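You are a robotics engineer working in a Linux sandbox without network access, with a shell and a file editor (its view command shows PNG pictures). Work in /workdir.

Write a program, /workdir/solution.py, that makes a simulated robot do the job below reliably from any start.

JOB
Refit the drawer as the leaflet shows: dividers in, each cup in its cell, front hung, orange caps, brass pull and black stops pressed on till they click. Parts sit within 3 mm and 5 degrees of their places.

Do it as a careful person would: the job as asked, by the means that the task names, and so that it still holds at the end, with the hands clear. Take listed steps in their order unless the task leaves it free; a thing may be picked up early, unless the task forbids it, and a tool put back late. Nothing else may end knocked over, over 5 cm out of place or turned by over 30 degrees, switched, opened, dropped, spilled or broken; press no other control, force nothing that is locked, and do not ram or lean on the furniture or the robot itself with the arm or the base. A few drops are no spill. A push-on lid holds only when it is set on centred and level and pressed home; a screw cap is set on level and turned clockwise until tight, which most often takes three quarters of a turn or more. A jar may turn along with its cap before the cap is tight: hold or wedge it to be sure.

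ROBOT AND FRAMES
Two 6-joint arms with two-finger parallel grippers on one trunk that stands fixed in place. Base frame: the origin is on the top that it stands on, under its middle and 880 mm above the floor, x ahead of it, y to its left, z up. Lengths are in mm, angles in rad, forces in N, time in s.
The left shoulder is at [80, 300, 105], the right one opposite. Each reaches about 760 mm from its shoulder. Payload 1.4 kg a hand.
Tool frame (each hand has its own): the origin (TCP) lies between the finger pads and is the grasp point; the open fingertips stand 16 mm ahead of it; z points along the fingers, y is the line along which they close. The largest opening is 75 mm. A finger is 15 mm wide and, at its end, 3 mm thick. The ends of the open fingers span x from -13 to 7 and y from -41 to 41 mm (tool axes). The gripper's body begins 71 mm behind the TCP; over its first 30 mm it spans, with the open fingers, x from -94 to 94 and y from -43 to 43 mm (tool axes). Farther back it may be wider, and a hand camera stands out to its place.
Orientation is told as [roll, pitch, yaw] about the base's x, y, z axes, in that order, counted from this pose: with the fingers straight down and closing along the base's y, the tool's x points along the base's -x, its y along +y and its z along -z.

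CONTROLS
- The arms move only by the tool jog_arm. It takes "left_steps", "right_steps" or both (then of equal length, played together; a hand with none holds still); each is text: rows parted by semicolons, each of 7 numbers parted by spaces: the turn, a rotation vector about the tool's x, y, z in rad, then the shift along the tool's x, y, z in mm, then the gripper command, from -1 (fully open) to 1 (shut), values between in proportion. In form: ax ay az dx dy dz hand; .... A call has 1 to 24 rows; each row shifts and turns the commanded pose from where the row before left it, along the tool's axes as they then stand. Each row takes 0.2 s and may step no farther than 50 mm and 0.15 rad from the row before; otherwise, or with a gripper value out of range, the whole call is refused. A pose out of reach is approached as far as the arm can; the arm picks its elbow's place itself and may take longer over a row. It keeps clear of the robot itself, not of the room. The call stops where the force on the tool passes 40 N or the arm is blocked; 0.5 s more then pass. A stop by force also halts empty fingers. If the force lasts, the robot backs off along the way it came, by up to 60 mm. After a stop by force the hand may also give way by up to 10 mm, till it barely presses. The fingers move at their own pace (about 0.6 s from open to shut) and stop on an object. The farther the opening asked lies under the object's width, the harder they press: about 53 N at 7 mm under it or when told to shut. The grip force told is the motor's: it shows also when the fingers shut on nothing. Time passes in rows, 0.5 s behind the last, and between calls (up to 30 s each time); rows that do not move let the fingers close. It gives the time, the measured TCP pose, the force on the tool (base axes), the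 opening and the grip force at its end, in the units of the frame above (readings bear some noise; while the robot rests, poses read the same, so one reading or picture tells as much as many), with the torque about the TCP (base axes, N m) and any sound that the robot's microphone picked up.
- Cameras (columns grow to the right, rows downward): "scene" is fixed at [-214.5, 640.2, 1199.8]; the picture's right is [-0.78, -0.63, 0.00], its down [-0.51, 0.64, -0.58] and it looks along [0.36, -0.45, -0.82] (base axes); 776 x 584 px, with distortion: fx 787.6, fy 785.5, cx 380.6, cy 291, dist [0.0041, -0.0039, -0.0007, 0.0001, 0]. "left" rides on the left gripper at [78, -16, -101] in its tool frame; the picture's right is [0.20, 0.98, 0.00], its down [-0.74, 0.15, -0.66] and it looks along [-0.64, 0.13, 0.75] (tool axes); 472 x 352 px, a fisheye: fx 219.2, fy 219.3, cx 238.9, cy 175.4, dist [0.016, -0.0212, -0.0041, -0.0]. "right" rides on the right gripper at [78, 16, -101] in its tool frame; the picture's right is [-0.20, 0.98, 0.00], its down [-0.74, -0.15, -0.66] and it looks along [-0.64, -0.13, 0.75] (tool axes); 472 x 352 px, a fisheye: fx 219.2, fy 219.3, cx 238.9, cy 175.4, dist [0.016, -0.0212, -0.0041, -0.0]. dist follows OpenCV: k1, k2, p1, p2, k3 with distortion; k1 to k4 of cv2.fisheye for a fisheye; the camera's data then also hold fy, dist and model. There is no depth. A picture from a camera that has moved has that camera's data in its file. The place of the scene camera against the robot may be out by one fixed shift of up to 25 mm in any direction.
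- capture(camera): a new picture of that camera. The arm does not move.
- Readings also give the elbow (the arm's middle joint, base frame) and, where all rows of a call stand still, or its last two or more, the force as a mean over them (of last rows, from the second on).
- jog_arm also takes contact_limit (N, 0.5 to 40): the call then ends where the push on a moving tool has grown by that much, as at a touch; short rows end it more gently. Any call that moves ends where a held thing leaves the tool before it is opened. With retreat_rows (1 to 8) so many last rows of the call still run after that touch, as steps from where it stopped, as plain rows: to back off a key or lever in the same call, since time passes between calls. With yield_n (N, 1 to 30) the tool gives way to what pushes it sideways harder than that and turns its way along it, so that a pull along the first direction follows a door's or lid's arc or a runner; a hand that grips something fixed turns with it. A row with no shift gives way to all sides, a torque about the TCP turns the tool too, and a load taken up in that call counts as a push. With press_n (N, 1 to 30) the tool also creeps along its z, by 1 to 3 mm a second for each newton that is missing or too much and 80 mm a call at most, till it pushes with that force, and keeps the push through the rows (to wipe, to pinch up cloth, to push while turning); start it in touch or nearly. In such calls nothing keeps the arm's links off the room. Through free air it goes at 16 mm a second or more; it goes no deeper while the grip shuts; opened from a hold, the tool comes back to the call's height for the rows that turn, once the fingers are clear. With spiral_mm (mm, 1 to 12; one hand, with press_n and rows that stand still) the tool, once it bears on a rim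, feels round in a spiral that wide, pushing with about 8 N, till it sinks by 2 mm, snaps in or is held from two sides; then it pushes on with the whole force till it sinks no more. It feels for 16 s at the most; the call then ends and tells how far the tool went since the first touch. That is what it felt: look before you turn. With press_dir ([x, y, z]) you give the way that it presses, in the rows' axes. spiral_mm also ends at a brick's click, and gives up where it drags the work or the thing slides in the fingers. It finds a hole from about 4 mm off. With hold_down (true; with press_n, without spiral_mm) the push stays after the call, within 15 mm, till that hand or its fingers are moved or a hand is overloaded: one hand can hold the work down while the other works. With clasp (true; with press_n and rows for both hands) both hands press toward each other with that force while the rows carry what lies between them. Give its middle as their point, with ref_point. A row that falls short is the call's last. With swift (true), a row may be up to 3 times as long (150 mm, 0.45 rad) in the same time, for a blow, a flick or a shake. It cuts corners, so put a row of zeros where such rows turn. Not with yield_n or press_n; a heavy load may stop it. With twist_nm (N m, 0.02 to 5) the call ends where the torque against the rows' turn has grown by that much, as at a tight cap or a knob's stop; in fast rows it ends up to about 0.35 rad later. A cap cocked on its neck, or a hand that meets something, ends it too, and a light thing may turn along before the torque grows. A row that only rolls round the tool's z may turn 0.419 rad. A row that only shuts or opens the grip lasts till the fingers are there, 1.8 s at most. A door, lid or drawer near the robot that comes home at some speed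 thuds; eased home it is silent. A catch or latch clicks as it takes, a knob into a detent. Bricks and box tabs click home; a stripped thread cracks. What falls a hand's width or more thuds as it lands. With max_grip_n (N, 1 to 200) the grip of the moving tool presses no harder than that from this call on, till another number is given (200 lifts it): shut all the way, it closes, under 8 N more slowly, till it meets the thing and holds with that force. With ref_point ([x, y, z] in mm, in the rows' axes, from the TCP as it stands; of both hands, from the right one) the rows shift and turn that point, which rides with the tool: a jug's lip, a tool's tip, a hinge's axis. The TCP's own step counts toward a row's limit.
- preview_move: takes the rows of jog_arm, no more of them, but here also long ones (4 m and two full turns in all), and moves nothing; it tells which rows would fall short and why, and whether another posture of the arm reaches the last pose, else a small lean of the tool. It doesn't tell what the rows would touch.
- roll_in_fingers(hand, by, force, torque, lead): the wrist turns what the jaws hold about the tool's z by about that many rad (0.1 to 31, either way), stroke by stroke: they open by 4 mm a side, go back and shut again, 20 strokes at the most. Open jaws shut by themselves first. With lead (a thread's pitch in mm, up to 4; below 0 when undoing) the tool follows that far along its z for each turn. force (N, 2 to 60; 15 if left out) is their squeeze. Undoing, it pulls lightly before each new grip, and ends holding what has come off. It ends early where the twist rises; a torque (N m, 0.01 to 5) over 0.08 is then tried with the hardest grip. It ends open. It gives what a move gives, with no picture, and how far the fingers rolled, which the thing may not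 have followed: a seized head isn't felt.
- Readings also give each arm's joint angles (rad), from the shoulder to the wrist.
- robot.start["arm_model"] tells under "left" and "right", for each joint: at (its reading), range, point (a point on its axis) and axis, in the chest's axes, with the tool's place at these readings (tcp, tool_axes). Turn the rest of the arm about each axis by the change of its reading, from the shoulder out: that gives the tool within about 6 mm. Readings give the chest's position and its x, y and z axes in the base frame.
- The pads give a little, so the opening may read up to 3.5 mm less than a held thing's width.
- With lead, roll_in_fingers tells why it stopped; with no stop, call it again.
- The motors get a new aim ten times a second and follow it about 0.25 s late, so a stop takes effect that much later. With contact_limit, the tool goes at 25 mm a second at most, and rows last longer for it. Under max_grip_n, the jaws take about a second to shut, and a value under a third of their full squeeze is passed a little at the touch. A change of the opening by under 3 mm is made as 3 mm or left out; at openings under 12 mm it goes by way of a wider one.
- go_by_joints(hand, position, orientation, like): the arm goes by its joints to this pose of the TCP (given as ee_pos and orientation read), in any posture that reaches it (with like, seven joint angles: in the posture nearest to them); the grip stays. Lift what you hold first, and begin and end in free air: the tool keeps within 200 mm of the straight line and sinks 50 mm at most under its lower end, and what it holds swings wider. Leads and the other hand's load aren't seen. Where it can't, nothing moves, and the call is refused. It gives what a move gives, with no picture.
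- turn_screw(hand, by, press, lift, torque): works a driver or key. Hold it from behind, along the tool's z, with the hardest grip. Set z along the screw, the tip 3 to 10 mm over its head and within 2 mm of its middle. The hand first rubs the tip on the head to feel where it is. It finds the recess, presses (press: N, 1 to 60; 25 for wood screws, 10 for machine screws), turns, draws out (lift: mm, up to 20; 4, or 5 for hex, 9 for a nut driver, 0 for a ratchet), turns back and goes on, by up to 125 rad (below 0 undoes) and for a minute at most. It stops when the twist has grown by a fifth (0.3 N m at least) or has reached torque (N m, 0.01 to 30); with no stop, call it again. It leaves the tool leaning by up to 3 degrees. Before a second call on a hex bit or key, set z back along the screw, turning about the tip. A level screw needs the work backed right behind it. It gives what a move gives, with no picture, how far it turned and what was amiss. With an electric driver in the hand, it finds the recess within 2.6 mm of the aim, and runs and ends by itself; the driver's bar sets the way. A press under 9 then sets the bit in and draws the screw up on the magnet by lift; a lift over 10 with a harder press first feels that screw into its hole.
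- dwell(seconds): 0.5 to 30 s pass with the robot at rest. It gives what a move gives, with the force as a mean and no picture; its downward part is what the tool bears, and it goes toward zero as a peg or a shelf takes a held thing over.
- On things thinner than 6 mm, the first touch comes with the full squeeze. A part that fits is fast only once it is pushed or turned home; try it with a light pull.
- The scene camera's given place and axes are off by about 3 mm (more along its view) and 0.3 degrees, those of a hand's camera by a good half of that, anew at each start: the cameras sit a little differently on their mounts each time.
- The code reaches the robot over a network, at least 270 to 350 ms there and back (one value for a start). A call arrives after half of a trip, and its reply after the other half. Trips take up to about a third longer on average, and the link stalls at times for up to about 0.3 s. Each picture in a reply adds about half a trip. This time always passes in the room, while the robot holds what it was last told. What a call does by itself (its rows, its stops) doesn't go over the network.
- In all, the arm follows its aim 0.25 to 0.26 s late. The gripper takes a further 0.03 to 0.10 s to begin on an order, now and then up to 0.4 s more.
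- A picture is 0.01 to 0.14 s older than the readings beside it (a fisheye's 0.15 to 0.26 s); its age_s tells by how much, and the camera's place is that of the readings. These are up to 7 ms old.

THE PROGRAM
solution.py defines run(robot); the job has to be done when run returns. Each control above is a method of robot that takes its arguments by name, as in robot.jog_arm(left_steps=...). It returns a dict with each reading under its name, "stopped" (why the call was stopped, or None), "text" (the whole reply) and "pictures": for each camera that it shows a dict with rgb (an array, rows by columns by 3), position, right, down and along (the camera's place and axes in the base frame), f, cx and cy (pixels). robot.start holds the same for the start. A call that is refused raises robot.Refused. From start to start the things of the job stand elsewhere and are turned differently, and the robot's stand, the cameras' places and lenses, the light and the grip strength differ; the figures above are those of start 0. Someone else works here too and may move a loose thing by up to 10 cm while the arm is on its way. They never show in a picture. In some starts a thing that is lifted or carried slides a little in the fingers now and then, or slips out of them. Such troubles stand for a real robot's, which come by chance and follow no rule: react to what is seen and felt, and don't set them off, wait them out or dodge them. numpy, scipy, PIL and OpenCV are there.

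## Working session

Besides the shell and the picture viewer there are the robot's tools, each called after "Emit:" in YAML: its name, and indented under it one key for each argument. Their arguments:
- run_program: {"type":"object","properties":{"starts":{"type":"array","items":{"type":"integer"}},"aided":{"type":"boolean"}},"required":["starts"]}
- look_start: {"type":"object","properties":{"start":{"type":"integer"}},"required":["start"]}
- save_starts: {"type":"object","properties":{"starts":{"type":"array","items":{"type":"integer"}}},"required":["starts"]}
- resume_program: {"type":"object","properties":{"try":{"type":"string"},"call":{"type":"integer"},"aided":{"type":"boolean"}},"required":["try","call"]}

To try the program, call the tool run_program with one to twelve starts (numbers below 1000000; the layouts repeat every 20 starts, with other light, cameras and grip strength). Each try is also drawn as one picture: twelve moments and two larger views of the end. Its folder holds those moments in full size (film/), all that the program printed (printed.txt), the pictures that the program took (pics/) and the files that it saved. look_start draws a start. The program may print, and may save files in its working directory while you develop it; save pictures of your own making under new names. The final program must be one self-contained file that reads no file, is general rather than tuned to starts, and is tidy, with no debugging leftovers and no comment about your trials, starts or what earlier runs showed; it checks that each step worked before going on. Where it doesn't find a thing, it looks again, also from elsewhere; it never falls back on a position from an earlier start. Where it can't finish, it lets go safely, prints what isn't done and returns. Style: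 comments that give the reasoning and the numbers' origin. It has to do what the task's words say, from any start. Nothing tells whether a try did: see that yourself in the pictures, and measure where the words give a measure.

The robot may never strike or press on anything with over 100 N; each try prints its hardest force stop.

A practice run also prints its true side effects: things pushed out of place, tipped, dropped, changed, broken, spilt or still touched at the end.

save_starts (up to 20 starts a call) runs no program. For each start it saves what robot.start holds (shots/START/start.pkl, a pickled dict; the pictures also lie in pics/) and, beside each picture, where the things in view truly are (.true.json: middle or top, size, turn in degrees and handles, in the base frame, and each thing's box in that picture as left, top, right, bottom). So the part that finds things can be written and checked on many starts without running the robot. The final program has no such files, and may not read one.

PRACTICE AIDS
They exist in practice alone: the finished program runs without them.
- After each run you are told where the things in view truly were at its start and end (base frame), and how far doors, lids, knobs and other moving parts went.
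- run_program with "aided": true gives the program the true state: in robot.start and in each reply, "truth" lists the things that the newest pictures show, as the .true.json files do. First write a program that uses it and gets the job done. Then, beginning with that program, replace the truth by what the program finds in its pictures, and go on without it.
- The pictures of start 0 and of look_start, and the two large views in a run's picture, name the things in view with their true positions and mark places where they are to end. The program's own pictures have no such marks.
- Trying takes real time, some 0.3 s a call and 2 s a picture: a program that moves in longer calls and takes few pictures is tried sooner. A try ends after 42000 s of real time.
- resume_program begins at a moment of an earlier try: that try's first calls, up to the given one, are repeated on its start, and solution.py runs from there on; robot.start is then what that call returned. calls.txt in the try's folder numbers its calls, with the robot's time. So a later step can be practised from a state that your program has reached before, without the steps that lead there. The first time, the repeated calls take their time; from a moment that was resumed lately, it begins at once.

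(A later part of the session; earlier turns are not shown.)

```bash
cd /workdir && cat src/e_bench.py
```

```text
# ---------------------------------------------------------------- looking and planning

LIMIT_MARGIN = 0.07     # rad kept from the joints' limits, for the commands that run ahead
TRANSIT_ROOM = 14       # mm kept from everything on fast moves
FAST, SLOW = 160, 16    # mm/s: through free air, and close to the work
GOOD_VIEW, FAIR_VIEW = 0.33, 0.26   # shares of the edges found; a wrong pose gets up to about 0.2
PART_SURE, PART_SEEN = 0.42, 0.24   # the same for a part


def resting_doubt(part, shift, lengthwise=0.5):
    """A part that stands on something can hardly tilt or change its height. Only a long one's
    short ends tell its place along its length, so the doubt that way has its own factor.
    A round one's turn is left as it is."""
    shifts = shift * np.where(part.size[:2] > 100, lengthwise, 1)
    turn = shift / part.size.max() if len(part.turns) <= 2 else 0.001
    return spread_of((*shifts, 0.4), (0.004, 0.004, turn), upright(0, 0, 0, yaw_of(part.pose))[:3, :3])


class Bench:
    """What is known of the kit and both arms, and how to look and move among it."""

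    def __init__(self, robot, parts):
        self.arms = self.left, self.right = Arm(robot, "left"), Arm(robot, "right")
        self.drawer, self.board, self.leaflet = make_drawer(), make_board(), make_leaflet()
        self.fixed = [self.drawer, self.board, self.leaflet]
        self.parts = parts

    def other(self, arm):
        return self.right if arm is self.left else self.left

    def obstacles(self, arm, but=()):
        """The solids around an arm, not counting its own hand."""
        things = self.fixed + [part for part in self.parts if part.found] + self.other(arm).bodies()
        return solids_of([thing for thing in things if thing not in but])

    def screens(self, arm, part):
        """What may hide a part's edges from an arm's camera, the part itself included."""
        return np.concatenate([self.obstacles(arm, but=[part]), part.solids()])

    def no_go(self, arm):
        """The obstacles, and the 100 mm round each part that someone may have shifted."""
        solids = [self.obstacles(arm, but=[arm.load])]
        for part in self.parts:
            if part.found and part.movable and not part.placed and part is not arm.load:
                zone, (x, y, z) = Thing("zone"), part.pose[:3, 3]
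                zone.block((x - 130, x + 130), (y - 130, y + 130), (0, z + part.size[2]), spacing=300)
                solids.append(zone.solids())
        return np.concatenate(solids)

    # -- pictures

    def look(self, arm):
        """Take a picture, and correct the arm's model by where the known things are in it."""
        rgb = arm.snap()
        spread = arm.camera_spread()
        view = View(arm.lens, arm.camera(), arm.mask, rgb)
        fit, pose, information = self.locate(arm, view, spread)
        if fit < GOOD_VIEW:
            # Try from other poses that the doubt allows; this is how the kit is first found.
            start, tries = view.pose, 60 if spread[0, 0] > 10 ** 2 else 6
            for step in RNG.multivariate_normal(np.zeros(6), spread, tries):
                view.pose = motion(step, start[:3, 3]) @ start
                fit, pose, information = max((fit, pose, information),
                                             self.locate(arm, view, spread), key=lambda f: f[0])
                if fit >= GOOD_VIEW:
                    break
        view.located = fit >= FAIR_VIEW
        if view.located:
            arm.learn(pose, information)
        view.pose, view.arm = pose if view.located else arm.camera(), arm
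        return view

    def locate(self, arm, view, spread):
        """The camera's pose that fits the picture best, searched near the view's present one."""
        landmarks = self.fixed + [part for part in self.parts if part.known]
        solids, pose = self.obstacles(arm), view.pose
        # One search reaches about 8 mm and 0.04 rad; after a long step, search again.
        scale = np.minimum(1, np.array([8, 8, 8, 0.04, 0.04, 0.04]) / np.sqrt(np.diag(spread)))
        spread = spread * np.outer(scale, scale)
        for _ in range(1 if scale.min() == 1 else 2):
            sights = [(view, view.visible_edges(landmarks, solids))]
            step, information, matched, total = register(sights, view.pose[:3, 3], spread)
            view.pose = inv(motion(step, view.pose[:3, 3])) @ view.pose
        view.pose, pose = pose, view.pose
        return matched.sum() / (total.sum() + 10), pose, information     # a few edges fit anywhere

    def measure(self, part, views, spread):
        """Fit a part's pose to the views; spread is the doubt about it. Gives how well it fits."""
        sights = [(view, view.visible_edges([part], self.screens(view.arm, part))) for view in views]
        edges = np.concatenate([np.zeros((0, 2, 3))] + [edges for _, edges in sights])
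        step, _, matched, total = register(sights, part.pose[:3, 3], spread)
        self.put(part, motion(step, part.pose[:3, 3]) @ part.pose)
        # Of the edges that aren't there, less than a quarter seem to be found.
        filled = self.filled(part, views)
        part.evidence = matched.sum() * filled - total.sum() / 4
        # Long edges fit a wrong part, place or way round too; ends, notches and brackets don't.
        across = np.abs(unit(edges[:, 1] - edges[:, 0]) @ part.pose[:3, part.size.argmax()]) < 0.9
        shares = matched.sum() / (total.sum() + 0.5), matched[across].sum() / (total[across].sum() + 1)
        return np.mean(shares) * filled

    def filled(self, part, views):
        """The share of a coloured part's outline that shows its hue rather than the wood's.
        Among dividers and other cups, a cup's plain edges alone fit in wrong poses too."""
        own = [True]
        for view in views if len(part.dyed) else ():
            colours = view.colours(carry(part.pose, part.dyed), self.obstacles(view.arm, but=[part]))
            misses = norm((colours[:, None] - [part.colour * LIT, COLOURS["birch"]])[..., :2], axis=2)
            own += list(misses[:, 0] < misses[:, 1])
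        return np.mean(own)

    def put(self, part, pose):
        part.pose = pose
        for arm in self.arms:
            if arm.load is part:
                arm.in_hand = inv(arm.hand.pose) @ pose

    def search(self, part, views, spread, tries=16):
        """Measure from several first guesses and keep the best, since one edge looks like the next."""
        start, fits = part.pose, []
        sizes, axes = np.linalg.eigh(spread[:3, :3])
        sideways = np.pad((1.5 * np.sqrt(sizes) * axes).T[1:], ((0, 0), (0, 3)))
        for step in [np.zeros(6), *sideways, *-sideways, *RNG.multivariate_normal(np.zeros(6), spread, tries)]:
            part.pose = motion(step, start[:3, 3]) @ start
            self.measure(part, views, spread / 4)
            fit = self.measure(part, views, spread / 16)
            away = gap(start, part.pose)
            fits.append((fit - away @ inv(spread) @ away / 300, fit, part.pose, part.evidence))
        _, fit, pose, part.evidence = max(fits, key=lambda one: one[0])
        self.put(part, pose)
        return fit

    def vacant(self, part):
        """Whether a part may be where it is thought: on something, and in nothing else that is known."""
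        others = [thing for thing in self.fixed + [one for one in self.parts if one.found] if thing is not part]
        foot = carry(part.pose, part.foot + part.size * (0, 0, 0.5))
        foot[:, 2] = carry(part.pose, part.skin)[:, 2].min()
        if room(foot, solids_of(others)).max() > max(part.stands) + 2:
            return False
        others = [thing for thing in others if thing is not part.holders]
        edges = carry(raised(part.pose, 4), np.linspace(part.lines[:, 0], part.lines[:, 1], 5))
        skins = np.vstack([carry(thing.pose, thing.skin) for thing in others])
        return (room(carry(part.pose, part.patches), solids_of(others)).min() > 3
                and room(edges, solids_of(others)).min() > -2.5 and room(skins, part.solids()).min() > -6)

    def either_way(self, part, pose, views, tries):
        """Fit a standing part near pose. Which way round it stands is told by the evidence,
        not by the share of edges found: the wrong way round, those that don't fit may be hidden."""
        ways = []
        for stance in part.stances + part.falls * part.fell:
            part.pose = pose @ stance
            if not self.vacant(part):
                continue
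            if tries:
                fit = self.search(part, views, resting_doubt(part, 4, 3), tries)
            else:
                self.measure(part, views, resting_doubt(part, 4, 3))
                fit = self.measure(part, views, resting_doubt(part, 1, 3))
            ways.append((part.evidence, fit, part.pose))
        _, fit, part.pose = max(ways, key=lambda way: way[0], default=(0, 0, pose))
        return fit

    def hunches(self, part, views, ground, count):
        """Where such a part may stand at this height: by the outline of its top, its colour, then
        all its edges. Gives for each place its merit, the edges' fit, the pose and the views of it."""
        top = part.lines[(part.lines[..., 2] > part.lines[..., 2].max() - 1.5).all(1)]
        yaws = np.arange(0, np.pi, 3 * CELL / part.size.max()) if len(part.turns) <= 2 else [0]
        places = matches(edge_map(views, ground + top[..., 2].mean()), top, yaws, count)
        solids, last, hunches = solids_of(self.fixed + [one for one in self.parts if one.found]), part.pose, []
        colours = np.array([part.colour] + [part.colour * LIT] * part.fell)
        # What has slipped out of the fingers is likeliest right under its last place.
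        for x, y, yaw, score in places + [(*last[:2, 3], yaw_of(last), places[0][3])]:
            pose = upright(x, y, ground, yaw)
            patches = carry(pose, part.patches)
            near = [view for view in views if view.detail(patches).mean() > 0.15]
            strangeness = norm((colour_at(patches, near, solids) - colours) / COLOUR_SCATTER, axis=1).min()
            fit = strangeness < 3.5 and self.either_way(part, pose, near, 0)
            if fit:
                hunches.append((fit + score / 2 - strangeness / 50, fit, pose, near))
        part.pose = last
        return hunches

    def detect(self, twins, views, grounds):
        """Find parts of one kind that stand at one of these heights, the plainest first."""
        hunches = [hunch for ground in grounds for hunch in self.hunches(twins[0], views, ground, 20 + 8 * len(twins))]
        for part in twins:
            solids, finds = solids_of(self.fixed + [one for one in self.parts if one.found]), [(-np.inf, part.pose)]
            hunches = [hunch for hunch in hunches if room(carry(hunch[2], part.patches), solids).min() > 3]
            for merit, rough, pose, near in sorted(hunches, key=lambda hunch: -hunch[0])[:5]:
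                fit = self.either_way(part, pose, near, 6)
                if fit > part.least_fit and self.vacant(part):
                    finds.append((merit - rough + fit, part.pose))
            part.pose = max(finds, key=lambda find: find[0])[1]
            part.found = part.known = len(finds) > 1

    def postures(self, arm, tools, works=()):
        """Those of the tool poses that an arm can take in free air, and its angles there.

        The other hand is to have room at its tool poses in works.
        """
        angles, other = arm.solve(tools), self.other(arm)
        usable = np.flatnonzero(arm.margin(angles) > LIMIT_MARGIN)
        usable = usable[arm.elbow_room(angles[usable]) > 10]
        skins = carry(tools[usable], arm.hand.skin)
        clear = room(skins, self.no_go(arm)).min(1) > TRANSIT_ROOM + 6
        for work in [other.hand.pose, *works]:
            solids = solids_of([other.hand, other.forearm]) @ other.hand.pose @ inv(work)
            clear &= room(skins, solids).min(1) > 50
        return tools[usable[clear]], angles[usable[clear]]

    def look_from(self, arm, choices, works=()):
        """Look from the first of these postures that there is a way to."""
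        other = self.other(arm)
        for angles in choices[:12]:
            path = self.route(arm, angles)
            if path is not None and len(works):
                # The other hand is to have 15 mm to spare, for its commands run ahead of it.
                nearer = frame(15 * unit(arm.tool(angles)[:3, 3] - works[0, :3, 3]))
                work = other.solve(nearer @ works, other.angles)
                if not arm.can_follow(path, other, work[other.margin(work) > 0]):
                    continue
            if path is not None:
                self.travel(arm, path)
                return self.look(arm)
        raise Setback("the %s arm finds no place to look from" % arm.side)

    def view_of(self, arm, part, spread, views=(), works=()):
        """Look at a part from where that adds most to the views of it."""
        count, centre = 3000, carry(part.pose, part.size[None] * (0, 0, 0.5))[0]
        for farthest in (320, 320, 350, 400):
            tools = hand_pose((0, 0, 0), RNG.uniform(-np.pi, np.pi, count), RNG.uniform(-0.3, 0.7, count))
            # The part is to appear beside or below the fingers.
            spots = unit(RNG.uniform((-1.1, -0.7, 1), (1.1, 0.4, 1), (count, 3)))
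            spots *= RNG.uniform(130, farthest, (count, 1))
            tools[:, :3, 3] = centre - carry(tools @ arm.seat(), spots[:, None])[:, 0]
            # Each arm stays on its own side, so that they never cross.
            tools, angles = self.postures(arm, tools[(tools[:, 1, 3] - centre[1]) * arm.sign > -60], works)
            if len(tools) >= 15:
                break
            count *= 2
        solids = {one: self.screens(one, part) for one in self.arms}

        def told(view, owner):
            slopes, _, weight = view.slopes(view.visible_edges([part], solids[owner]), part.pose[:3, 3])
            return slopes.T @ (slopes * weight[:, None])

        known, costs = inv(spread) + sum(told(view, view.arm) for view in views), []
        for tool, way in zip(tools, norm(angles - arm.angles, axis=1)):
            doubt = np.diag(inv(known + told(View(arm.lens, tool @ arm.seat(), arm.mask), arm)))
            error = np.sqrt(doubt[:3].sum() + doubt[3:].sum() * (part.size.max() / 3) ** 2)
            costs.append(error * (1 + 0.15 * way))
        return self.look_from(arm, angles[np.argsort(costs)], works)

    def scout(self, arm, spots, views):
        """Look down on the spots that the views have shown least, from above all parts."""
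        count = 2500
        points = RNG.uniform((-190, -30, 145), (200, 420, 190), (count, 3)) * (1, arm.sign, 1)
        tools, angles = self.postures(arm, hand_pose(points, RNG.uniform(-np.pi, np.pi, count),
                                                     RNG.uniform(-0.3, 0.4, count)))
        solids, rim = solids_of(self.fixed), self.drawer.lines.mean(1)[::4]
        shown = np.reshape([view.detail(spots) * view.shows(spots, solids) for view in views], (-1, len(spots)))
        eyes, gains = np.reshape([view.pose[:3, 3] for view in views], (-1, 3)), []
        for tool, way in zip(tools, norm(angles - arm.angles, axis=1)):
            view = View(arm.lens, tool @ arm.seat(), arm.mask)
            # A second picture from nearly the same place tells little.
            seen = (0.4 + 4 * np.exp(-norm(eyes - view.pose[:3, 3], axis=1) / 50)) @ shown
            gain = np.sqrt(seen + view.detail(spots) * view.shows(spots, solids)) - np.sqrt(seen)
            # Without the drawer in it, a picture cannot be located.
            gains.append(gain.sum() * min(view.shows(rim, solids).sum() / 30, 1) ** 2 / (1 + 0.1 * way))
        return self.look_from(arm, angles[np.argsort(gains)[::-1]])

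    # -- routes

    def route(self, arm, goal):
        """A path of angles to goal that keeps hand and load clear, or None.

        It is the straight one, bent by two sine waves per joint, which a random search adapts.
        """
        skin, solids, start = arm.skin(), self.no_go(arm), arm.angles
        span = norm(goal - start)
        # It is checked about every 15 mm of the fastest point's way, so that no corner is cut.
        sweep = carry(arm.tool(np.linspace(start, goal, 8)), skin)
        way = norm(np.diff(sweep, axis=0), axis=2).max(1).sum()
        shares = np.linspace(0, 1, int(way / 15) + 10)[:, None]
        waves = np.sin(np.pi * shares * (1, 2))
        direct = start + shares * (goal - start)
        low = np.minimum(arm.limits[0] + LIMIT_MARGIN, np.minimum(start, goal))
        high = np.maximum(arm.limits[1] - LIMIT_MARGIN, np.maximum(start, goal))

        def spare(paths):
            return np.stack([room(carry(arm.tool(paths), skin), solids).min(-1) - TRANSIT_ROOM,
                             arm.elbow_room(paths) / 2], -1)

        # Where an end is tight, the path may be as tight near that end.
        ends = np.minimum(spare(direct[[0, -1]]) - 1, 0)
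        fade = np.clip(1 - shares * span / 0.5, 0, 1)
        allowed = np.minimum(ends[0] * fade, ends[1] * fade[::-1])
        bends, scatter = np.zeros((1, 2, 6)), np.array([0.25, 0.2, 0.2, 0.25, 0.2, 0.45])
        for _ in range(9):
            paths = np.clip(direct + waves @ bends, low, high)
            short = np.maximum(allowed - spare(paths), 0)
            order = np.argsort(short.mean((1, 2)) + 0.2 * norm(bends, axis=(1, 2)))
            if short[order[0]].max() < 1:
                break
            best = bends[order[:4]]
            noise = RNG.normal(size=(32, 2, 6)) * scatter * [[1], [0.5]]
            bends, scatter = np.concatenate([best, best[RNG.integers(len(best), size=32)] + noise]), scatter * 0.8
        path, short = paths[order[0], 1:], short[order[0]]
        return path if short[:, 0].max() < TRANSIT_ROOM / 3 and arm.can_follow(path) else None

    def travel(self, arm, path):
        if path is None:
            raise Setback("the %s arm finds no clear way" % arm.side)
        if not arm.synced:
            arm.sync()
        arm.follow(path, FAST, settle=1)

    def go(self, arm, angles):
        if norm(angles - arm.angles) > 0.03:
            self.travel(arm, self.route(arm, angles))

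    def headroom(self, arm, tool, least):
        """How far above a tool pose fast moves may begin or end, as far as the arm reaches."""
        heights = least + np.arange(0, 130, 10)
        tools = frame(np.outer(heights, (0, 0, 1))) @ tool
        usable = np.logical_and.accumulate(arm.margin(arm.solve(tools)) > LIMIT_MARGIN)
        clear = room(carry(tools, arm.skin()), self.obstacles(arm, but=[arm.load])).min(1)
        return heights[np.argmax(usable * np.clip(clear, 0, TRANSIT_ROOM))]

    def descend(self, arm, tool):
        """Go to a tool pose; where it is tight there, from straight above."""
        height = self.headroom(arm, tool, 0)
        self.go(arm, arm.solve(raised(tool, height)))
        if height:
            arm.slide(tool, 50, settle=1)

    def rise(self, arm, least):
        arm.lift(self.headroom(arm, arm.tool(), least))

    def make_way(self):
        """Bring the empty hands home. One may be able to leave only after the other."""
        for arm in self.arms * 2:
            if not arm.load and norm(arm.home - arm.angles) > 0.1:
                path = self.route(arm, arm.home)
                if path is not None:
                    self.travel(arm, path)
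```

```bash
cd /workdir && cat dev/tr.py; cat dev/ld.py; for r in 020_start48 026_start78 026_start85; do ls runs/$r; done
```

```text
# tr.py RUN word from to: truth of a thing over time
import sys,pickle,glob
d=pickle.load(open(glob.glob('runs/%s*'%sys.argv[1])[0]+'/log.pkl','rb')); last=None
for e in d['log']:
    if 'r' in e and e['r'].get('truth') and int(sys.argv[3])<=e['n']<=int(sys.argv[4]):
        for t in e['r']['truth']:
            if sys.argv[2] in t['name']:
                s={k:v for k,v in t.items() if k not in('box','name')}
                if s!=last: print(e['n'],s)
                last=s
# load sources + a run's log for offline work
import sys,pickle,time,glob
exec(''.join(open(f).read() for f in sorted(glob.glob('/workdir/src/*.py'))))
np.set_printoptions(precision=2,suppress=True,linewidth=190)
class Fake:
    class Refused(Exception): pass
    def preview_move(s,**k): return dict(text='')
def showp(T): return '%s %s' % (np.round(T[:3, 3] + (297, 0, 0), 1), np.round(np.degrees(Rotation.from_matrix(T[:3, :3]).as_euler('xyz')), 1))
MM=np.array([1,1,1,1e3,1e3,1e3])
class Run:
    def __init__(s,name):
        s.dir=glob.glob('/workdir/runs/%s*'%name)[0]; d=pickle.load(open(s.dir+'/log.pkl','rb')); s.log=d['log']; s.states=d['states']
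        s.robot=Fake(); s.robot.start=s.log[0]['r']; s.job=Job(s.robot); s.looks={e['n']:e for e in s.log if e['k']=='look'}
        if s.states:
            for a,d in zip((s.job.left,s.job.right),pickle.loads(s.states[min(s.states)])['arms']): a.__dict__.update(d)
    def world(s,w):
        for p,d in zip(s.job.parts,w['parts']):
            if len(d)==4: p.pose,p.known,p.found,p.placed=d[0].copy(),*d[1:]
        for a,(pose,o) in zip((s.job.left,s.job.right),w['hands']):
            a.opening=o; a.load=None; a.update_bodies(); a.hand.pose=pose.copy()
    def at(s,n):
        for e in s.looks.values():
            if e['n']<=n:
                a=getattr(s.job,e['side']); a.state=e['state']; a.angles=e['angles']; a.motors=e['motors']; a.command=e['command']; last=e
        s.world(last['world'])
    def view(s,n):
        e=s.looks[n]; a=getattr(s.job,e['side']); rgb=cv2.imdecode(e['png'],1)
        o=e['world']['hands'][e['side']=='right'][1]
        v=View(a.lens,e['pose'].copy(),a.lens.mask(make_hand(o),a.mount),rgb); v.arm=a; v.rgb=rgb; v.n=n; v.located=e['located']; return v
    def overlay(s,view,things,sc=2,dots=True,label=''):
        im=cv2.resize(view.rgb,None,fx=sc,fy=sc,interpolation=cv2.INTER_CUBIC)
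        if dots:
          for th in things:
            for e in view.visible_edges([th],s.job.obstacles(view.arm)):
              for t in (.25,.75):
                u=(view.pixels(e[0]*t+e[1]*(1-t))+.5)*sc-.5; cv2.circle(im,tuple(np.round(u*16).astype(int)),10,(0,255,0) if isinstance(th,Part) else (0,255,255),-1,cv2.LINE_AA,4)
        im=np.ascontiguousarray(im[::-1,::-1]); return im
def sheet(ims,cols,f='v/a.png',labels=None):
    ims=[np.ascontiguousarray(i) for i in ims]
    for i,l in zip(ims,labels or []): cv2.putText(i,str(l),(4,14),0,.5,(255,255,0),1)
    while len(ims)%cols: ims.append(ims[0]*0)
    cv2.imwrite('/workdir/'+f,np.vstack([np.hstack(ims[i:i+cols]) for i in range(0,len(ims),cols)])[...,::-1])
def crop(r,n,P,half=45,size=400,things=(),gain=1.3):
    """virtual pinhole view toward P (base frame), up = z"""
    v=r.view(n); P=np.array(P,float)-(297,0,0); eye=v.pose[:3,3]; w=(P-eye)/norm(P-eye); up=np.array([0,0,1.]) if abs(w[2])<.95 else np.array([1.,0,0])
    rt=np.cross(w,up); rt/=norm(rt); dn=np.cross(w,rt); g=(np.arange(size)-size/2+.5)/size*2*half
    pts=P+g[None,:,None]*rt+g[:,None,None]*dn; px=v.pixels(pts).astype(np.float32)
    im=cv2.remap(v.rgb,px,None,cv2.INTER_CUBIC); im=(255*np.clip(im/255.*gain,0,1)**.8).astype(np.uint8)
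    def to(Q):
        d=Q-eye; d=d/(d@w)[...,None]*norm(P-eye); return (np.stack([d@rt,d@dn],-1)/half/2*size+size/2-.5)
    for th in things:
        for e in v.visible_edges([th],th.solids()):
            for t in (.15,.5,.85): cv2.circle(im,tuple(np.round(to(e[0]*t+e[1]*(1-t))*16).astype(int)),12,(0,255,255),-1,cv2.LINE_AA,4)
    return im
def view_list(r):
    import re
    return [(int(m[1]),np.array(m[2].split(),float)+(0 if 1 else 0),m[3]) for m in re.finditer(r'\[(\d+) \d+s\] VIEW \[(.*?)\] (.*)',open(r.dir+'/printed.txt').read())]
def truth(dirname, which='start'):
    import json,re
    n=int(dirname.split('start')[-1])%20; out={}
    for f in glob.glob('/workdir/shots/%d/pics/*scene.true.json'%n):
        d=json.load(open(f))
        for t in (d if isinstance(d,list) else d.get('things',d)): out[t['name'],tuple(t['centre'])]=t
    T=[]
    for (name,c),t in out.items():
        nm={'sage drawer front panel':'front','brass edge pull':'brass pull','locking cap':'orange cap','rubber stop':'black stop'}.get(name,name.replace(' insert',''))
        if not any(w in nm for w in ('front','pull','cap','stop','divider',' cup')): continue
        yaw=np.radians(t['yaw']+(0 if 'divider' in nm else 90)); c=np.array(c)
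        if nm=='front': c=c+(0,-17.5,0)
        T.append((nm,upright(c[0]-297,c[1],t['foot_top_z'][0],yaw)))
    return T
def spy_search(job):
    f=job.search
    def g(part,*a,**k):
        fit=f(part,*a,**k); job.spied.append((part.name,fit,part.pose.copy())); return fit
    job.search=g; job.spied=[]
calls.txt
film
film.png
log.pkl
out.txt
printed.txt
solution.py
calls.txt
film.png
log.pkl
out.txt
printed.txt
solution.py
calls.txt
film.png
log.pkl
out.txt
printed.txt
solution.py
```

```bash
cd /workdir && cat src/d_arm.py
```

```text
# ---------------------------------------------------------------- arms

JOINTS = [0, 1, 3, 4, 5, 6]     # the readings' third angle is always zero
ROW_TIME = 0.2

# Per joint, from the shoulder out.
STIFFNESS = np.array([85, 85, 85, 10, 10, 10]) * 1e3        # N mm per rad of command error
FRICTION = np.array([6, 17, 15, 12, 11, 10]) * 1e-3         # rad of command error before it moves
PLAY = np.array([2.9, 0.8, 0.5, 1.7, 1.7, 2.3]) * 1e-3      # rad that the link trails the motor
DELAY = np.array([0.08, 0.08, 0.08, 0.2, 0.2, 0.2])         # s that it trails a moving command
RUN_UP = np.array([14, 0, 0, 0, -24, 24]) * 1e-3            # rad, for joints that a descent leaves still

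# What the pictures teach about an arm, and how far each figure may be out at first: the base's
# shift and turn against the kit, the joints' zeros, their sag per 100 mm of the hand's lever,
# the camera's seat, and an error of each joint that holds only near the present posture.
BASE, ZERO, SAG, SEAT, NEAR = (slice(i, i + 6) for i in range(0, 30, 6))
DOUBT = np.array([30, 30, 8, 0.02, 0.02, 0.08] + [0.01, 0.02, 0.02, 0.045, 0.045, 0.045]
                 + [1e-4, 0.004, 0.004, 0.015, 0.015, 0.005] + [1.5, 1.5, 2, 0.003, 0.003, 0.003]
                 + [0.0015, 0.0015, 0.0015, 0.0025, 0.0025, 0.0025])
VIEW_NOISE = spread_of([0.15] * 3, [0.001] * 3)     # what the edge model itself is out by


class Arm:
    """One arm. Its angles are the motors' readings, less the play."""

    def __init__(self, robot, side):
        self.robot, self.side, self.sign = robot, side, 1 if side == "left" else -1
        start, model = robot.start, robot.start["arm_model"][side]
        chest = np.array(start["chest position"])
        self.rest = np.array(model["at"])[JOINTS]
        self.limits = np.array(model["range"])[JOINTS].T
        self.points = np.array(model["point"])[JOINTS] + chest
        self.axes = unit(np.array(model["axis"])[JOINTS])
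        self.screws = np.zeros((6, 4, 4))
        self.screws[:, :3, :3] = np.cross(np.eye(3), self.axes[:, None])
        self.screws[:, :3, 3] = np.cross(self.points, self.axes)
        self.rest_tool = frame(model["tcp"] + chest, turn_of(np.array(model["tool_axes"]).T))
        self.lens = Lens(start["pictures"][side])
        self.mount = inv(self.told_pose(start)) @ camera_pose(start["pictures"][side])
        self.state, self.spread = np.zeros(30), np.diag(DOUBT ** 2)
        self.state[0] = -300        # first guess: the drawer is amid the space that both hands reach
        self.motors, self.play = np.array(start[side + "_joint angles"])[JOINTS], np.zeros(6)
        # Per joint, how far the command must lead: a part for either way, and one that changes
        # sign with the way. Their spread is in units of one move's scatter.
        self.leads = np.stack([np.zeros(6), FRICTION + PLAY], 1)
        self.lead_spread = np.tile(np.diag([2.0, 0.7]), (6, 1, 1))
        self.tie, self.ties, self.settled = self.mount, 0, False
        self.popped = False                 # a push fit was heard to come loose
        self.work = self.load = None        # the part that it last touched, and the one that it holds
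        self.in_hand = self.grip = self.hand_opening = None
        self.forearm = Thing("forearm")
        self.forearm.block((-40, 300), (-45, 45), (-45, 70), spacing=60)
        self.pedestal = Thing("pedestal")
        self.pedestal.block((-50, 50), (-50, 50), (0, 150), spacing=60)
        x, y, _ = -self.points[0]           # the robot's mast, between the two pedestals
        self.pedestal.block((x - 60, x + 50), (y - 50, y + 50), (0, 600), spacing=60)
        self.read(start)
        self.command, self.synced, self.asked_opening = self.motors, False, self.opening
        self.seen_at = self.home = self.angles

    # -- kinematics

    def chain(self, angles):
        """The model's tool pose and Jacobian in the robot's frame, and the joints' places."""
        change = (angles - self.rest)[..., None, None]
        steps = (np.eye(4) + np.sin(change) * self.screws
                 + (1 - np.cos(change)) * (self.screws @ self.screws))
        links = [steps[..., 0, :, :]]
        for joint in range(1, 6):
            links.append(links[-1] @ steps[..., joint, :, :])
        tool, links = links[-1] @ self.rest_tool, np.stack(links, -3)
        axes = (links[..., :3, :3] @ self.axes[..., None])[..., 0]
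        places = carry(links, self.points[:, None])[..., 0, :]
        slopes = np.concatenate([np.cross(axes, tool[..., None, :3, 3] - places), axes], -1)
        return tool, np.swapaxes(slopes, -1, -2), places

    def model(self, angles):
        return self.chain(angles)[0]

    def tool(self, angles=None, state=None):
        """Where the tool truly is, in the kit's frame, by what the pictures have taught."""
        angles = self.angles if angles is None else angles
        state = self.state if state is None else state
        levers = (self.chain(angles)[1][..., 2, :] - self.chain(self.rest)[1][2]) / 100
        true = angles + state[..., ZERO] + state[..., SAG] * levers + state[..., NEAR]
        return self.base(state) @ self.model(true)

    @staticmethod
    def base(state):
        return frame(turn=state[..., 3:6]) @ frame(state[..., :3])

    def seat(self, state=None):
        seat = (self.state if state is None else state)[..., SEAT]
        return self.mount @ frame(seat[..., :3], seat[..., 3:])

    def camera(self, state=None):
        return self.tool(state=state) @ self.seat(state)

    def slopes(self, angles):
        """The Jacobian in the kit's axes."""
        return np.kron(np.eye(2), self.base(self.state)[:3, :3]) @ self.chain(angles + self.state[ZERO])[1]

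    def solve(self, pose, guess=None):
        """Angles that put the tool at pose; not a number where there are none."""
        if guess is None:
            # Turn the resting posture toward the pose, and its last joint to the pose's yaw.
            local = inv(self.base(self.state)) @ pose
            offset = carry(local, np.array([[-44.0, 0, -180]]))[..., 0, :] - self.points[0]
            bearing = np.arctan2(offset[..., 1], offset[..., 0])
            yaw = np.arctan2(-local[..., 0, 1], local[..., 1, 1])
            guess = np.broadcast_to(self.rest, bearing.shape + (6,)).copy()
            guess[..., 0] = bearing * self.axes[0, 2]
            guess[..., 5] = (yaw - bearing + np.pi) % (2 * np.pi) - np.pi
        angles = np.broadcast_to(guess, pose.shape[:-2] + (6,)).copy()
        for _ in range(16):
            error = gap(self.tool(angles), pose)[..., None]
            step = np.linalg.solve(self.slopes(angles) + 1e-9 * np.eye(6), error)[..., 0]
            size = np.abs(step).max(-1, keepdims=True)
            angles += step * np.minimum(1, 0.4 / (size + 1e-12))
            if size.max() < 2e-5:
                break
        return np.where(size < 1e-3, angles, np.nan)

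    def margin(self, angles):
        """How far the nearest joint is from its limit; -1 where there are no angles."""
        free = np.minimum(angles - self.limits[0], self.limits[1] - angles).min(-1)
        return np.nan_to_num(free, nan=-1.0)

    def elbow_room(self, angles):
        """Roughly, the mm that hand, camera and load have to spare from the own base and upper arm."""
        tool, _, places = self.chain(angles)
        points, radii = np.array([(0, 0, -100), self.mount[:3, 3]]), [115, 70]
        if self.load:
            ends = carry(self.in_hand, self.load.skin[::10])
            points, radii = np.vstack([points, ends]), radii + [60] * len(ends)
        points, spare = carry(tool, points), []
        for low, high in ((places[..., 0, :] * (1, 1, 0), places[..., 1, :]),
                          (places[..., 1, :], places[..., 2, :])):
            bone, offset = (high - low)[..., None, :], points - low[..., None, :]
            share = ((offset * bone).sum(-1) / (bone ** 2).sum(-1)).clip(0, 1)
            spare.append((norm(offset - share[..., None] * bone, axis=-1) - radii).min(-1))
        return np.minimum(*spare)

    # -- learning from pictures

    def camera_slopes(self):
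        return gap(self.camera(), self.camera(self.state + 1e-5 * np.eye(30))).T / 1e-5

    def camera_spread(self):
        """Let the near errors fade with the way gone, and tell how unsure the camera's pose is."""
        keep = np.ones(30)
        keep[NEAR] = np.exp(-norm(self.angles - self.seen_at) / 0.6 - 0.03)
        self.state, self.seen_at = self.state * keep, self.angles
        self.spread = self.spread * np.outer(keep, keep) + np.diag(DOUBT ** 2 * (1 - keep ** 2))
        slopes = self.camera_slopes()
        return slopes @ self.spread @ slopes.T + VIEW_NOISE

    def learn(self, camera, information):
        """A Kalman step, given the camera's likeliest pose after a picture."""
        before = self.state
        for _ in range(3):
            slopes = self.camera_slopes()
            spread = slopes @ self.spread @ slopes.T + VIEW_NOISE
            gain = self.spread @ slopes.T @ inv(spread)
            self.state = before + gain @ (gap(self.camera(), camera) + slopes @ (self.state - before))
        self.spread = self.spread - gain @ (spread - inv(inv(spread) + information)) @ gain.T
        self.update_bodies()

    def learn_seat(self):
        """The pads hold a part in their middle. Where it seems to be off, the camera's seat is."""
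        slopes = np.zeros(30)
        slopes[SEAT][:3] = self.mount[1, :3]
        pull = self.spread @ slopes
        gain = pull / (slopes @ pull + 0.6 ** 2)        # one picture tells it to about 0.6 mm
        self.state = self.state - gain * (self.in_hand @ self.grip.pose)[1, 3]
        self.spread = self.spread - np.outer(gain, pull)
        self.in_hand = inv(self.tool()) @ self.load.pose
        self.update_bodies()

    # -- readings

    def told_pose(self, reply):
        turn = Rotation.from_euler("xyz", reply[self.side + "_orientation"]).as_rotvec()
        return frame(reply[self.side + "_ee_pos"], turn) @ DOWN

    def read(self, reply):
        self.opening, self.force = reply[self.side + "_opening"], reply[self.side + "_contact_force"]
        heard = reply.get("heard") or ""
        self.popped |= "pop" in heard
        if self.work and ("snap" in heard or "click" in heard):
            self.work.snapped = True
        self.read_pose(self.told_pose(reply), np.array(reply[self.side + "_joint angles"])[JOINTS])

    def read_pose(self, told, motors):
        """Take the motors' angles from the told pose, which is steadier than their own readings."""
        for _ in range(3):
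            tool, slopes, _ = self.chain(motors)
            motors = motors + np.linalg.solve(slopes, gap(tool, told))
        self.play = np.clip(self.play + motors - self.motors, -PLAY, PLAY)
        self.motors, self.angles = motors, motors - self.play
        self.update_bodies()

    def update_bodies(self):
        opening = round(self.opening)
        if opening != self.hand_opening:
            self.hand_opening, self.hand = opening, self.shape(opening)
            self.mask = self.lens.mask(make_hand(opening), self.mount)
        self.hand.pose = self.tool()
        elbow, wrist = carry(self.base(self.state), self.chain(self.angles)[2][2:4])
        x, y, z = wrist - elbow
        self.forearm.pose = upright(*elbow, np.arctan2(y, x)) @ frame(turn=(0, -np.arctan2(z, np.hypot(x, y)), 0))
        self.pedestal.pose = self.base(self.state) @ frame(self.points[0] * (1, 1, 0))
        if self.load:
            self.load.pose = self.hand.pose @ self.in_hand

    def bodies(self):
        return [self.hand, self.forearm, self.pedestal]

    def skin(self):
        """Points on the hand and its load, in the tool's frame."""
        return np.vstack([self.hand.skin, carry(self.in_hand, self.load.skin)]) if self.load else self.hand.skin

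    def shape(self, opening):
        """The gripper with its camera, a 20 mm cube on a stick."""
        hand = make_hand(opening)
        x, y, z = self.mount[:3, 3]
        hand.block((x - 13, x + 15), (y - 13, y + 13), (z + 9, z - 19), spacing=30)
        return hand

    def snap(self):
        """A picture. Its camera's place is the newest reading, by way of their mean tie at rest."""
        picture = self.robot.capture(camera=self.side)["pictures"][self.side]
        camera = camera_pose(picture)
        if self.settled:
            self.ties += 1
            step = gap(self.tie, inv(self.model(self.motors)) @ camera) / self.ties
            self.tie = motion(step, self.tie[:3, 3]) @ self.tie
        self.read_pose(camera @ inv(self.tie), self.motors)
        self.settled = False
        return picture["rgb"]

    # -- moving

    def rows(self, commands):
        poses = self.model(np.vstack([self.command, commands]))
        steps = inv(poses[:-1]) @ poses[1:]
        grip = np.full((len(steps), 1), np.clip(1 - self.asked_opening / 37.5, -1, 1))
        table = np.hstack([turn_of(steps[:, :3, :3]), steps[:, :3, 3], grip])
        return {self.side + "_steps": "; ".join(" ".join("%.5f" % v for v in row) for row in table)}

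    def can_follow(self, path, other=None, other_path=()):
        """Ask the robot, which knows best where it would meet itself. The other arm moves after."""
        path = path[::-1][::len(path) // 20 + 1][::-1]      # it takes 24 rows at most
        rows = self.rows(np.vstack([path] + [path[-1]] * len(other_path)))
        if len(other_path):
            rows.update(other.rows(np.vstack([other.command] * len(path) + [other_path])))
        try:
            return "fall short" not in self.robot.preview_move(**rows)["text"]
        except self.robot.Refused:
            return False

    def can_take(self, poses):
        """Whether the robot would go by its joints to the first tool pose, and on to the others."""
        stations = self.solve(poses)
        return self.margin(stations).min() > 0 and self.can_follow(
            np.vstack([np.linspace(self.angles, stations[0], 10)[1:], stations[1:]]))

    def send(self, commands, **options):
        """Command these motor angles, one set a row."""
        ends = np.vstack([self.command, np.clip(commands, *(self.limits + [[0.002], [-0.002]]))])
        steps = gap(self.model(ends[:-1]), self.model(ends[1:]))
        rows = np.maximum(norm(steps[:, :3], axis=1) / 46, norm(steps[:, 3:], axis=1) / 0.14)
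        commands = np.vstack([np.linspace(a, b, int(n) + 2)[1:]         # a row's limits: 50, 0.15
                              for a, b, n in zip(ends, ends[1:], rows)])
        for first in range(0, len(commands), 24):
            chunk = commands[first:first + 24]
            try:
                reply = self.robot.jog_arm(**self.rows(chunk), **options)
            except self.robot.Refused as refusal:
                raise Setback("a move was refused: %s" % refusal)
            self.command, self.settled = chunk[-1], False
            self.read(reply)
            if reply["stopped"] or "short" in reply["text"]:
                self.command, self.synced = self.motors, False
                raise Setback("the %s arm stopped: %s" % (self.side, reply["stopped"] or "no reach"))

    def sync(self):
        """In free air: set the command outright, since rows only tell changes of it."""
        pose = self.model(self.motors)
        turn = Rotation.from_matrix((pose @ DOWN)[:3, :3]).as_euler("xyz")
        try:
            reply = self.robot.go_by_joints(hand=self.side, position=pose[:3, 3].tolist(),
                                            orientation=turn.tolist(),
                                            like=np.insert(self.motors, 2, 0).tolist())
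        except self.robot.Refused:
            return
        self.command, self.synced = self.motors, True
        self.read(reply)

    def bearing(self, angles, force):
        """The command's lead that makes the soft joints push with force (N, kit's axes)."""
        return (np.swapaxes(self.slopes(angles)[..., :3, :], -1, -2) @ force[..., None])[..., 0] / STIFFNESS

    def follow(self, path, speed, settle=3, push=0.0, free=True):
        """Move along a path of angles, commanding ahead of friction and weight.

        speed (mm/s) and push (N, downward) hold for the whole path or for each of its points.
        The error left by a move through free air teaches how far ahead to command next time.
        """
        path = np.vstack([self.angles, path])
        # The way of the farthest point of the hand or of a divider, about 200 mm out.
        steps = gap(self.model(path[:-1]), self.model(path[1:]))
        ways = np.maximum(norm(steps[:, :3], axis=1), np.abs(np.diff(path, axis=0)).max(1) * 250)
        times = np.r_[0, np.cumsum(ways / speed + 1e-6)]
        # An even pace with soft ends; these last longer for a fast move.
        even = np.ones(int(np.ceil(times[-1] / ROW_TIME)))
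        eased = np.r_[0, np.cumsum(np.convolve(even, np.ones(2 + 2 * (np.min(speed) > 50))))]
        eased *= times[-1] / eased[-1]
        aims = np.stack([np.interp(eased, times, column) for column in path.T], 1)
        pushes = np.interp(eased, times[1:], np.broadcast_to(push, len(ways))) - self.weight()
        pace = np.vstack([aims[2:] - aims[:-2], np.zeros(6)]) / (2 * ROW_TIME)
        senses, sense, anchor, turned = [], np.zeros(6), aims[0].copy(), aims[0].copy()
        for aim in np.vstack([aims[2:], aims[-1]]):
            moving = (np.abs(aim - anchor) > 2e-3) | ((aim - anchor) * sense > 0)
            turned = np.where(moving & (np.sign(aim - anchor) != sense), anchor, turned)
            sense, anchor = np.where(moving, np.sign(aim - anchor), sense), np.where(moving, aim, anchor)
            senses.append(sense)
        commands = (aims[1:] + self.leads[:, 0] + np.array(senses) * self.leads[:, 1] + DELAY * pace
                    + self.bearing(aims[1:], pushes[1:, None] * (0, 0, -1)))
        self.send(np.vstack([commands] + [commands[-1]] * settle))
        # The readings miss a turn back within the call, which takes up the play anew.
        sense = np.where(np.abs(aims[-1] - turned) > 8e-3, sense, 0)
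        self.play = np.where(sense != 0, sense * PLAY, self.play)
        self.read_pose(self.model(self.motors), self.motors)
        self.lead_spread[:, 0, 0] += (norm(path[-1] - path[0]) / 0.8) ** 2 + 0.06
        self.settled = settle >= 3
        # Lag and friction leave the hand about 10 mm off at most.
        if free and norm(gap(self.model(aims[-1]), self.model(self.angles))[:3]) > 20:
            self.relax()
            self.synced = False
            raise Setback("the %s arm is held up" % self.side)
        if free and self.settled:
            basis = np.stack([np.abs(sense), sense], 1)
            pull = (self.lead_spread @ basis[..., None])[..., 0]
            gain = pull / ((pull * basis).sum(1, keepdims=True) + 1)
            self.leads += gain * np.clip(aims[-1] - self.angles, -0.025, 0.025)[:, None]
            self.lead_spread -= gain[:, :, None] * pull[:, None]

    def holds(self, part):
        """Whether the fingers stand as far apart as with this part between them."""
        return max(self.grip.width - part.give, 1) < self.opening < self.grip.width + 2

    def weight(self):
        return self.load.weight if self.load else 0.0

    def reach(self, poses):
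        """The angles, near the present ones, for these tool poses."""
        path = self.solve(np.array(poses), self.angles)
        if self.margin(path).min() < 0:
            raise Setback("the %s arm cannot reach" % self.side)
        return path

    def slide(self, pose, speed, **options):
        """Go straight to a tool pose."""
        self.follow(self.reach(straight(self.tool(), pose)), speed, **options)

    def approach(self, poses, speed=9, free=True):
        """Come down on the first tool pose, and go on through the others at speed.

        Small corrections are lost in the friction. So each joint takes a run-up, always from
        the same side, and trails its command as it did the time before.
        """
        onward = [pose for a, b in zip(poses, poses[1:]) for pose in straight(a, b)]
        path = self.reach([raised(poses[0], 8), poses[0]] + onward)
        path[0] += RUN_UP
        self.follow(path, np.r_[30, 16, [speed] * len(onward)], free=free)

    def lift(self, height):
        """Go straight up by height, slowly at first; where the arm ends, stop short of it."""
        heights = np.linspace(0, height, int(height / 8) + 2)[1:]
        path = self.solve(np.array([raised(self.tool(), h) for h in heights]), self.angles)
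        usable = np.logical_and.accumulate(self.margin(path) > 0)
        if usable.any():
            self.follow(path[usable], np.where(heights < 22, 25, 70)[usable])

    def relax(self):
        """Put each command in the middle of its joint's friction, so that nothing presses."""
        slack = self.angles + self.leads[:, 0] + self.bearing(self.angles, np.array([0, 0, self.weight()]))
        count = int(np.abs(slack - self.command).max() / 0.04) + 1
        self.send(np.linspace(self.command, slack, count + 1)[1:])

    def set_opening(self, opening, **options):
        self.asked_opening = opening
        self.send(np.array([self.command] * 3), **options)
```

```bash
cd /workdir && for a in "020_start48 500 600" "026_start78 480 720" "026_start85 500 600" "033_start112 470 520" "033_start127 520 600" "033_start105 490 540"; do set -- $a; echo == $1; python3 dev/tr.py $1 front $2 $3 | cut -c1-200 | tail -12; done
```

```text
== 020_start48
== 026_start78
651 {'centre': [369.0, -365.0, 100.0], 'size': [360.0, 53.0, 92.0], 'yaw': -102.0, 'tilt': 1, 'foot_top_z': [51.0, 150.0]}
652 {'centre': [370.0, -365.0, 101.0], 'size': [360.0, 53.0, 92.0], 'yaw': -102.0, 'tilt': 1, 'foot_top_z': [51.0, 151.0]}
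653 {'centre': [237.0, -535.0, 136.0], 'size': [360.0, 53.0, 92.0], 'yaw': 140.0, 'tilt': 22, 'foot_top_z': [41.0, 232.0]}
654 {'centre': [305.0, -266.0, 123.0], 'size': [360.0, 53.0, 92.0], 'yaw': 84.0, 'tilt': 6, 'foot_top_z': [60.0, 186.0]}
655 {'centre': [308.0, -268.0, 108.0], 'size': [360.0, 53.0, 92.0], 'yaw': 84.0, 'tilt': 13, 'foot_top_z': [23.0, 194.0]}
657 {'centre': [304.0, -268.0, 105.0], 'size': [360.0, 53.0, 92.0], 'yaw': 83.0, 'tilt': 15, 'foot_top_z': [15.0, 195.0]}
659 {'centre': [307.0, -269.0, 105.0], 'size': [360.0, 53.0, 92.0], 'yaw': 82.0, 'tilt': 15, 'foot_top_z': [15.0, 195.0]}
671 {'centre': [311.0, -271.0, 107.0], 'size': [360.0, 53.0, 92.0], 'yaw': 82.0, 'tilt': 16, 'foot_top_z': [15.0, 199.0]}
674 {'centre': [309.0, -275.0, 104.0], 'size': [360.0, 53.0, 92.0], 'yaw': 82.0, 'tilt': 15, 'foot_top_z': [13.0, 194.0]}
687 {'centre': [309.0, -276.0, 104.0], 'size': [360.0, 53.0, 92.0], 'yaw': 82.0, 'tilt': 15, 'foot_top_z': [13.0, 194.0]}
688 {'centre': [314.0, -282.0, 110.0], 'size': [360.0, 53.0, 92.0], 'yaw': 83.0, 'tilt': 19, 'foot_top_z': [13.0, 208.0]}
690 {'centre': [350.0, -297.0, 79.0], 'size': [360.0, 53.0, 92.0], 'yaw': 95.0, 'tilt': 89, 'foot_top_z': [7.0, 151.0]}
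== 026_start85
500 {'centre': [340.0, -393.0, 62.0], 'size': [360.0, 53.0, 92.0], 'yaw': 0.0, 'tilt': 0, 'foot_top_z': [16.0, 108.0]}
534 {'centre': [330.0, -392.0, 103.0], 'size': [360.0, 53.0, 92.0], 'yaw': 0.0, 'tilt': 3, 'foot_top_z': [49.0, 157.0]}
536 {'centre': [405.0, -484.0, 167.0], 'size': [360.0, 53.0, 92.0], 'yaw': -77.0, 'tilt': 14, 'foot_top_z': [82.0, 252.0]}
537 {'centre': [354.0, -452.0, 105.0], 'size': [360.0, 53.0, 92.0], 'yaw': -96.0, 'tilt': 1, 'foot_top_z': [55.0, 155.0]}
538 {'centre': [355.0, -450.0, 78.0], 'size': [360.0, 53.0, 92.0], 'yaw': -95.0, 'tilt': 1, 'foot_top_z': [29.0, 128.0]}
540 {'centre': [354.0, -454.0, 62.0], 'size': [360.0, 53.0, 92.0], 'yaw': -95.0, 'tilt': 0, 'foot_top_z': [15.0, 108.0]}
542 {'centre': [354.0, -468.0, 50.0], 'size': [360.0, 53.0, 92.0], 'yaw': -94.0, 'tilt': 21, 'foot_top_z': [-58.0, 158.0]}
543 {'centre': [359.0, -466.0, 47.0], 'size': [360.0, 53.0, 92.0], 'yaw': -88.0, 'tilt': 33, 'foot_top_z': [-91.0, 185.0]}
546 {'centre': [397.0, -410.0, 55.0], 'size': [360.0, 53.0, 92.0], 'yaw': -41.0, 'tilt': 37, 'foot_top_z': [-69.0, 178.0]}
547 {'centre': [398.0, -411.0, 52.0], 'size': [360.0, 53.0, 92.0], 'yaw': -38.0, 'tilt': 38, 'foot_top_z': [-75.0, 179.0]}
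548 {'centre': [218.0, -495.0, -849.0], 'size': [360.0, 53.0, 92.0], 'yaw': 160.0, 'tilt': 109, 'foot_top_z': [-890.0, -809.0]}
549 {'centre': [226.0, -475.0, -864.0], 'size': [360.0, 53.0, 92.0], 'yaw': 160.0, 'tilt': 59, 'foot_top_z': [-910.0, -817.0]}
== 033_start112
470 {'centre': [343.0, -381.0, 82.0], 'size': [360.0, 53.0, 92.0], 'yaw': -99.0, 'tilt': 0, 'foot_top_z': [36.0, 128.0]}
472 {'centre': [344.0, -381.0, 62.0], 'size': [360.0, 53.0, 92.0], 'yaw': -100.0, 'tilt': 0, 'foot_top_z': [16.0, 108.0]}
487 {'centre': [343.0, -381.0, 62.0], 'size': [360.0, 53.0, 92.0], 'yaw': -100.0, 'tilt': 0, 'foot_top_z': [16.0, 108.0]}
488 {'centre': [342.0, -381.0, 105.0], 'size': [360.0, 53.0, 92.0], 'yaw': -100.0, 'tilt': 0, 'foot_top_z': [59.0, 151.0]}
489 {'centre': [343.0, -381.0, 106.0], 'size': [360.0, 53.0, 92.0], 'yaw': -100.0, 'tilt': 0, 'foot_top_z': [60.0, 152.0]}
490 {'centre': [343.0, -381.0, 107.0], 'size': [360.0, 53.0, 92.0], 'yaw': -100.0, 'tilt': 0, 'foot_top_z': [61.0, 153.0]}
491 {'centre': [369.0, -344.0, 62.0], 'size': [360.0, 53.0, 92.0], 'yaw': -80.0, 'tilt': 0, 'foot_top_z': [16.0, 108.0]}
517 {'centre': [368.0, -344.0, 137.0], 'size': [360.0, 53.0, 92.0], 'yaw': -80.0, 'tilt': 0, 'foot_top_z': [91.0, 183.0]}
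519 {'centre': [346.0, -389.0, 105.0], 'size': [360.0, 53.0, 92.0], 'yaw': -102.0, 'tilt': 1, 'foot_top_z': [58.0, 153.0]}
520 {'centre': [346.0, -389.0, 79.0], 'size': [360.0, 53.0, 92.0], 'yaw': -101.0, 'tilt': 1, 'foot_top_z': [32.0, 127.0]}
== 033_start127
520 {'centre': [340.0, -393.0, 62.0], 'size': [360.0, 53.0, 92.0], 'yaw': 0.0, 'tilt': 0, 'foot_top_z': [16.0, 108.0]}
535 {'centre': [340.0, -394.0, 62.0], 'size': [360.0, 53.0, 92.0], 'yaw': 0.0, 'tilt': 0, 'foot_top_z': [16.0, 108.0]}
536 {'centre': [337.0, -394.0, 106.0], 'size': [360.0, 53.0, 92.0], 'yaw': 0.0, 'tilt': 0, 'foot_top_z': [59.0, 153.0]}
537 {'centre': [338.0, -394.0, 106.0], 'size': [360.0, 53.0, 92.0], 'yaw': 0.0, 'tilt': 0, 'foot_top_z': [59.0, 153.0]}
538 {'centre': [319.0, -603.0, -786.0], 'size': [360.0, 53.0, 92.0], 'yaw': 142.0, 'tilt': 54, 'foot_top_z': [-846.0, -725.0]}
539 {'centre': [332.0, -589.0, -853.0], 'size': [360.0, 53.0, 92.0], 'yaw': 141.0, 'tilt': 90, 'foot_top_z': [-880.0, -827.0]}
== 033_start105
490 {'centre': [340.0, -394.0, 62.0], 'size': [360.0, 53.0, 92.0], 'yaw': 0.0, 'tilt': 1, 'foot_top_z': [16.0, 108.0]}
491 {'centre': [341.0, -394.0, 106.0], 'size': [360.0, 53.0, 92.0], 'yaw': 0.0, 'tilt': 1, 'foot_top_z': [60.0, 153.0]}
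493 {'centre': [380.0, -385.0, 105.0], 'size': [360.0, 53.0, 92.0], 'yaw': -98.0, 'tilt': 0, 'foot_top_z': [59.0, 151.0]}
494 {'centre': [379.0, -384.0, 80.0], 'size': [360.0, 53.0, 92.0], 'yaw': -98.0, 'tilt': 0, 'foot_top_z': [34.0, 126.0]}
496 {'centre': [379.0, -385.0, 62.0], 'size': [360.0, 53.0, 92.0], 'yaw': -98.0, 'tilt': 0, 'foot_top_z': [16.0, 108.0]}
512 {'centre': [374.0, -384.0, 62.0], 'size': [360.0, 53.0, 92.0], 'yaw': -98.0, 'tilt': 0, 'foot_top_z': [16.0, 108.0]}
538 {'centre': [373.0, -384.0, 107.0], 'size': [360.0, 53.0, 92.0], 'yaw': -98.0, 'tilt': 0, 'foot_top_z': [61.0, 153.0]}
539 {'centre': [373.0, -384.0, 108.0], 'size': [360.0, 53.0, 92.0], 'yaw': -98.0, 'tilt': 0, 'foot_top_z': [62.0, 154.0]}
540 {'centre': [186.0, -38.0, 150.0], 'size': [360.0, 53.0, 92.0], 'yaw': -90.0, 'tilt': 5, 'foot_top_z': [93.0, 207.0]}
```

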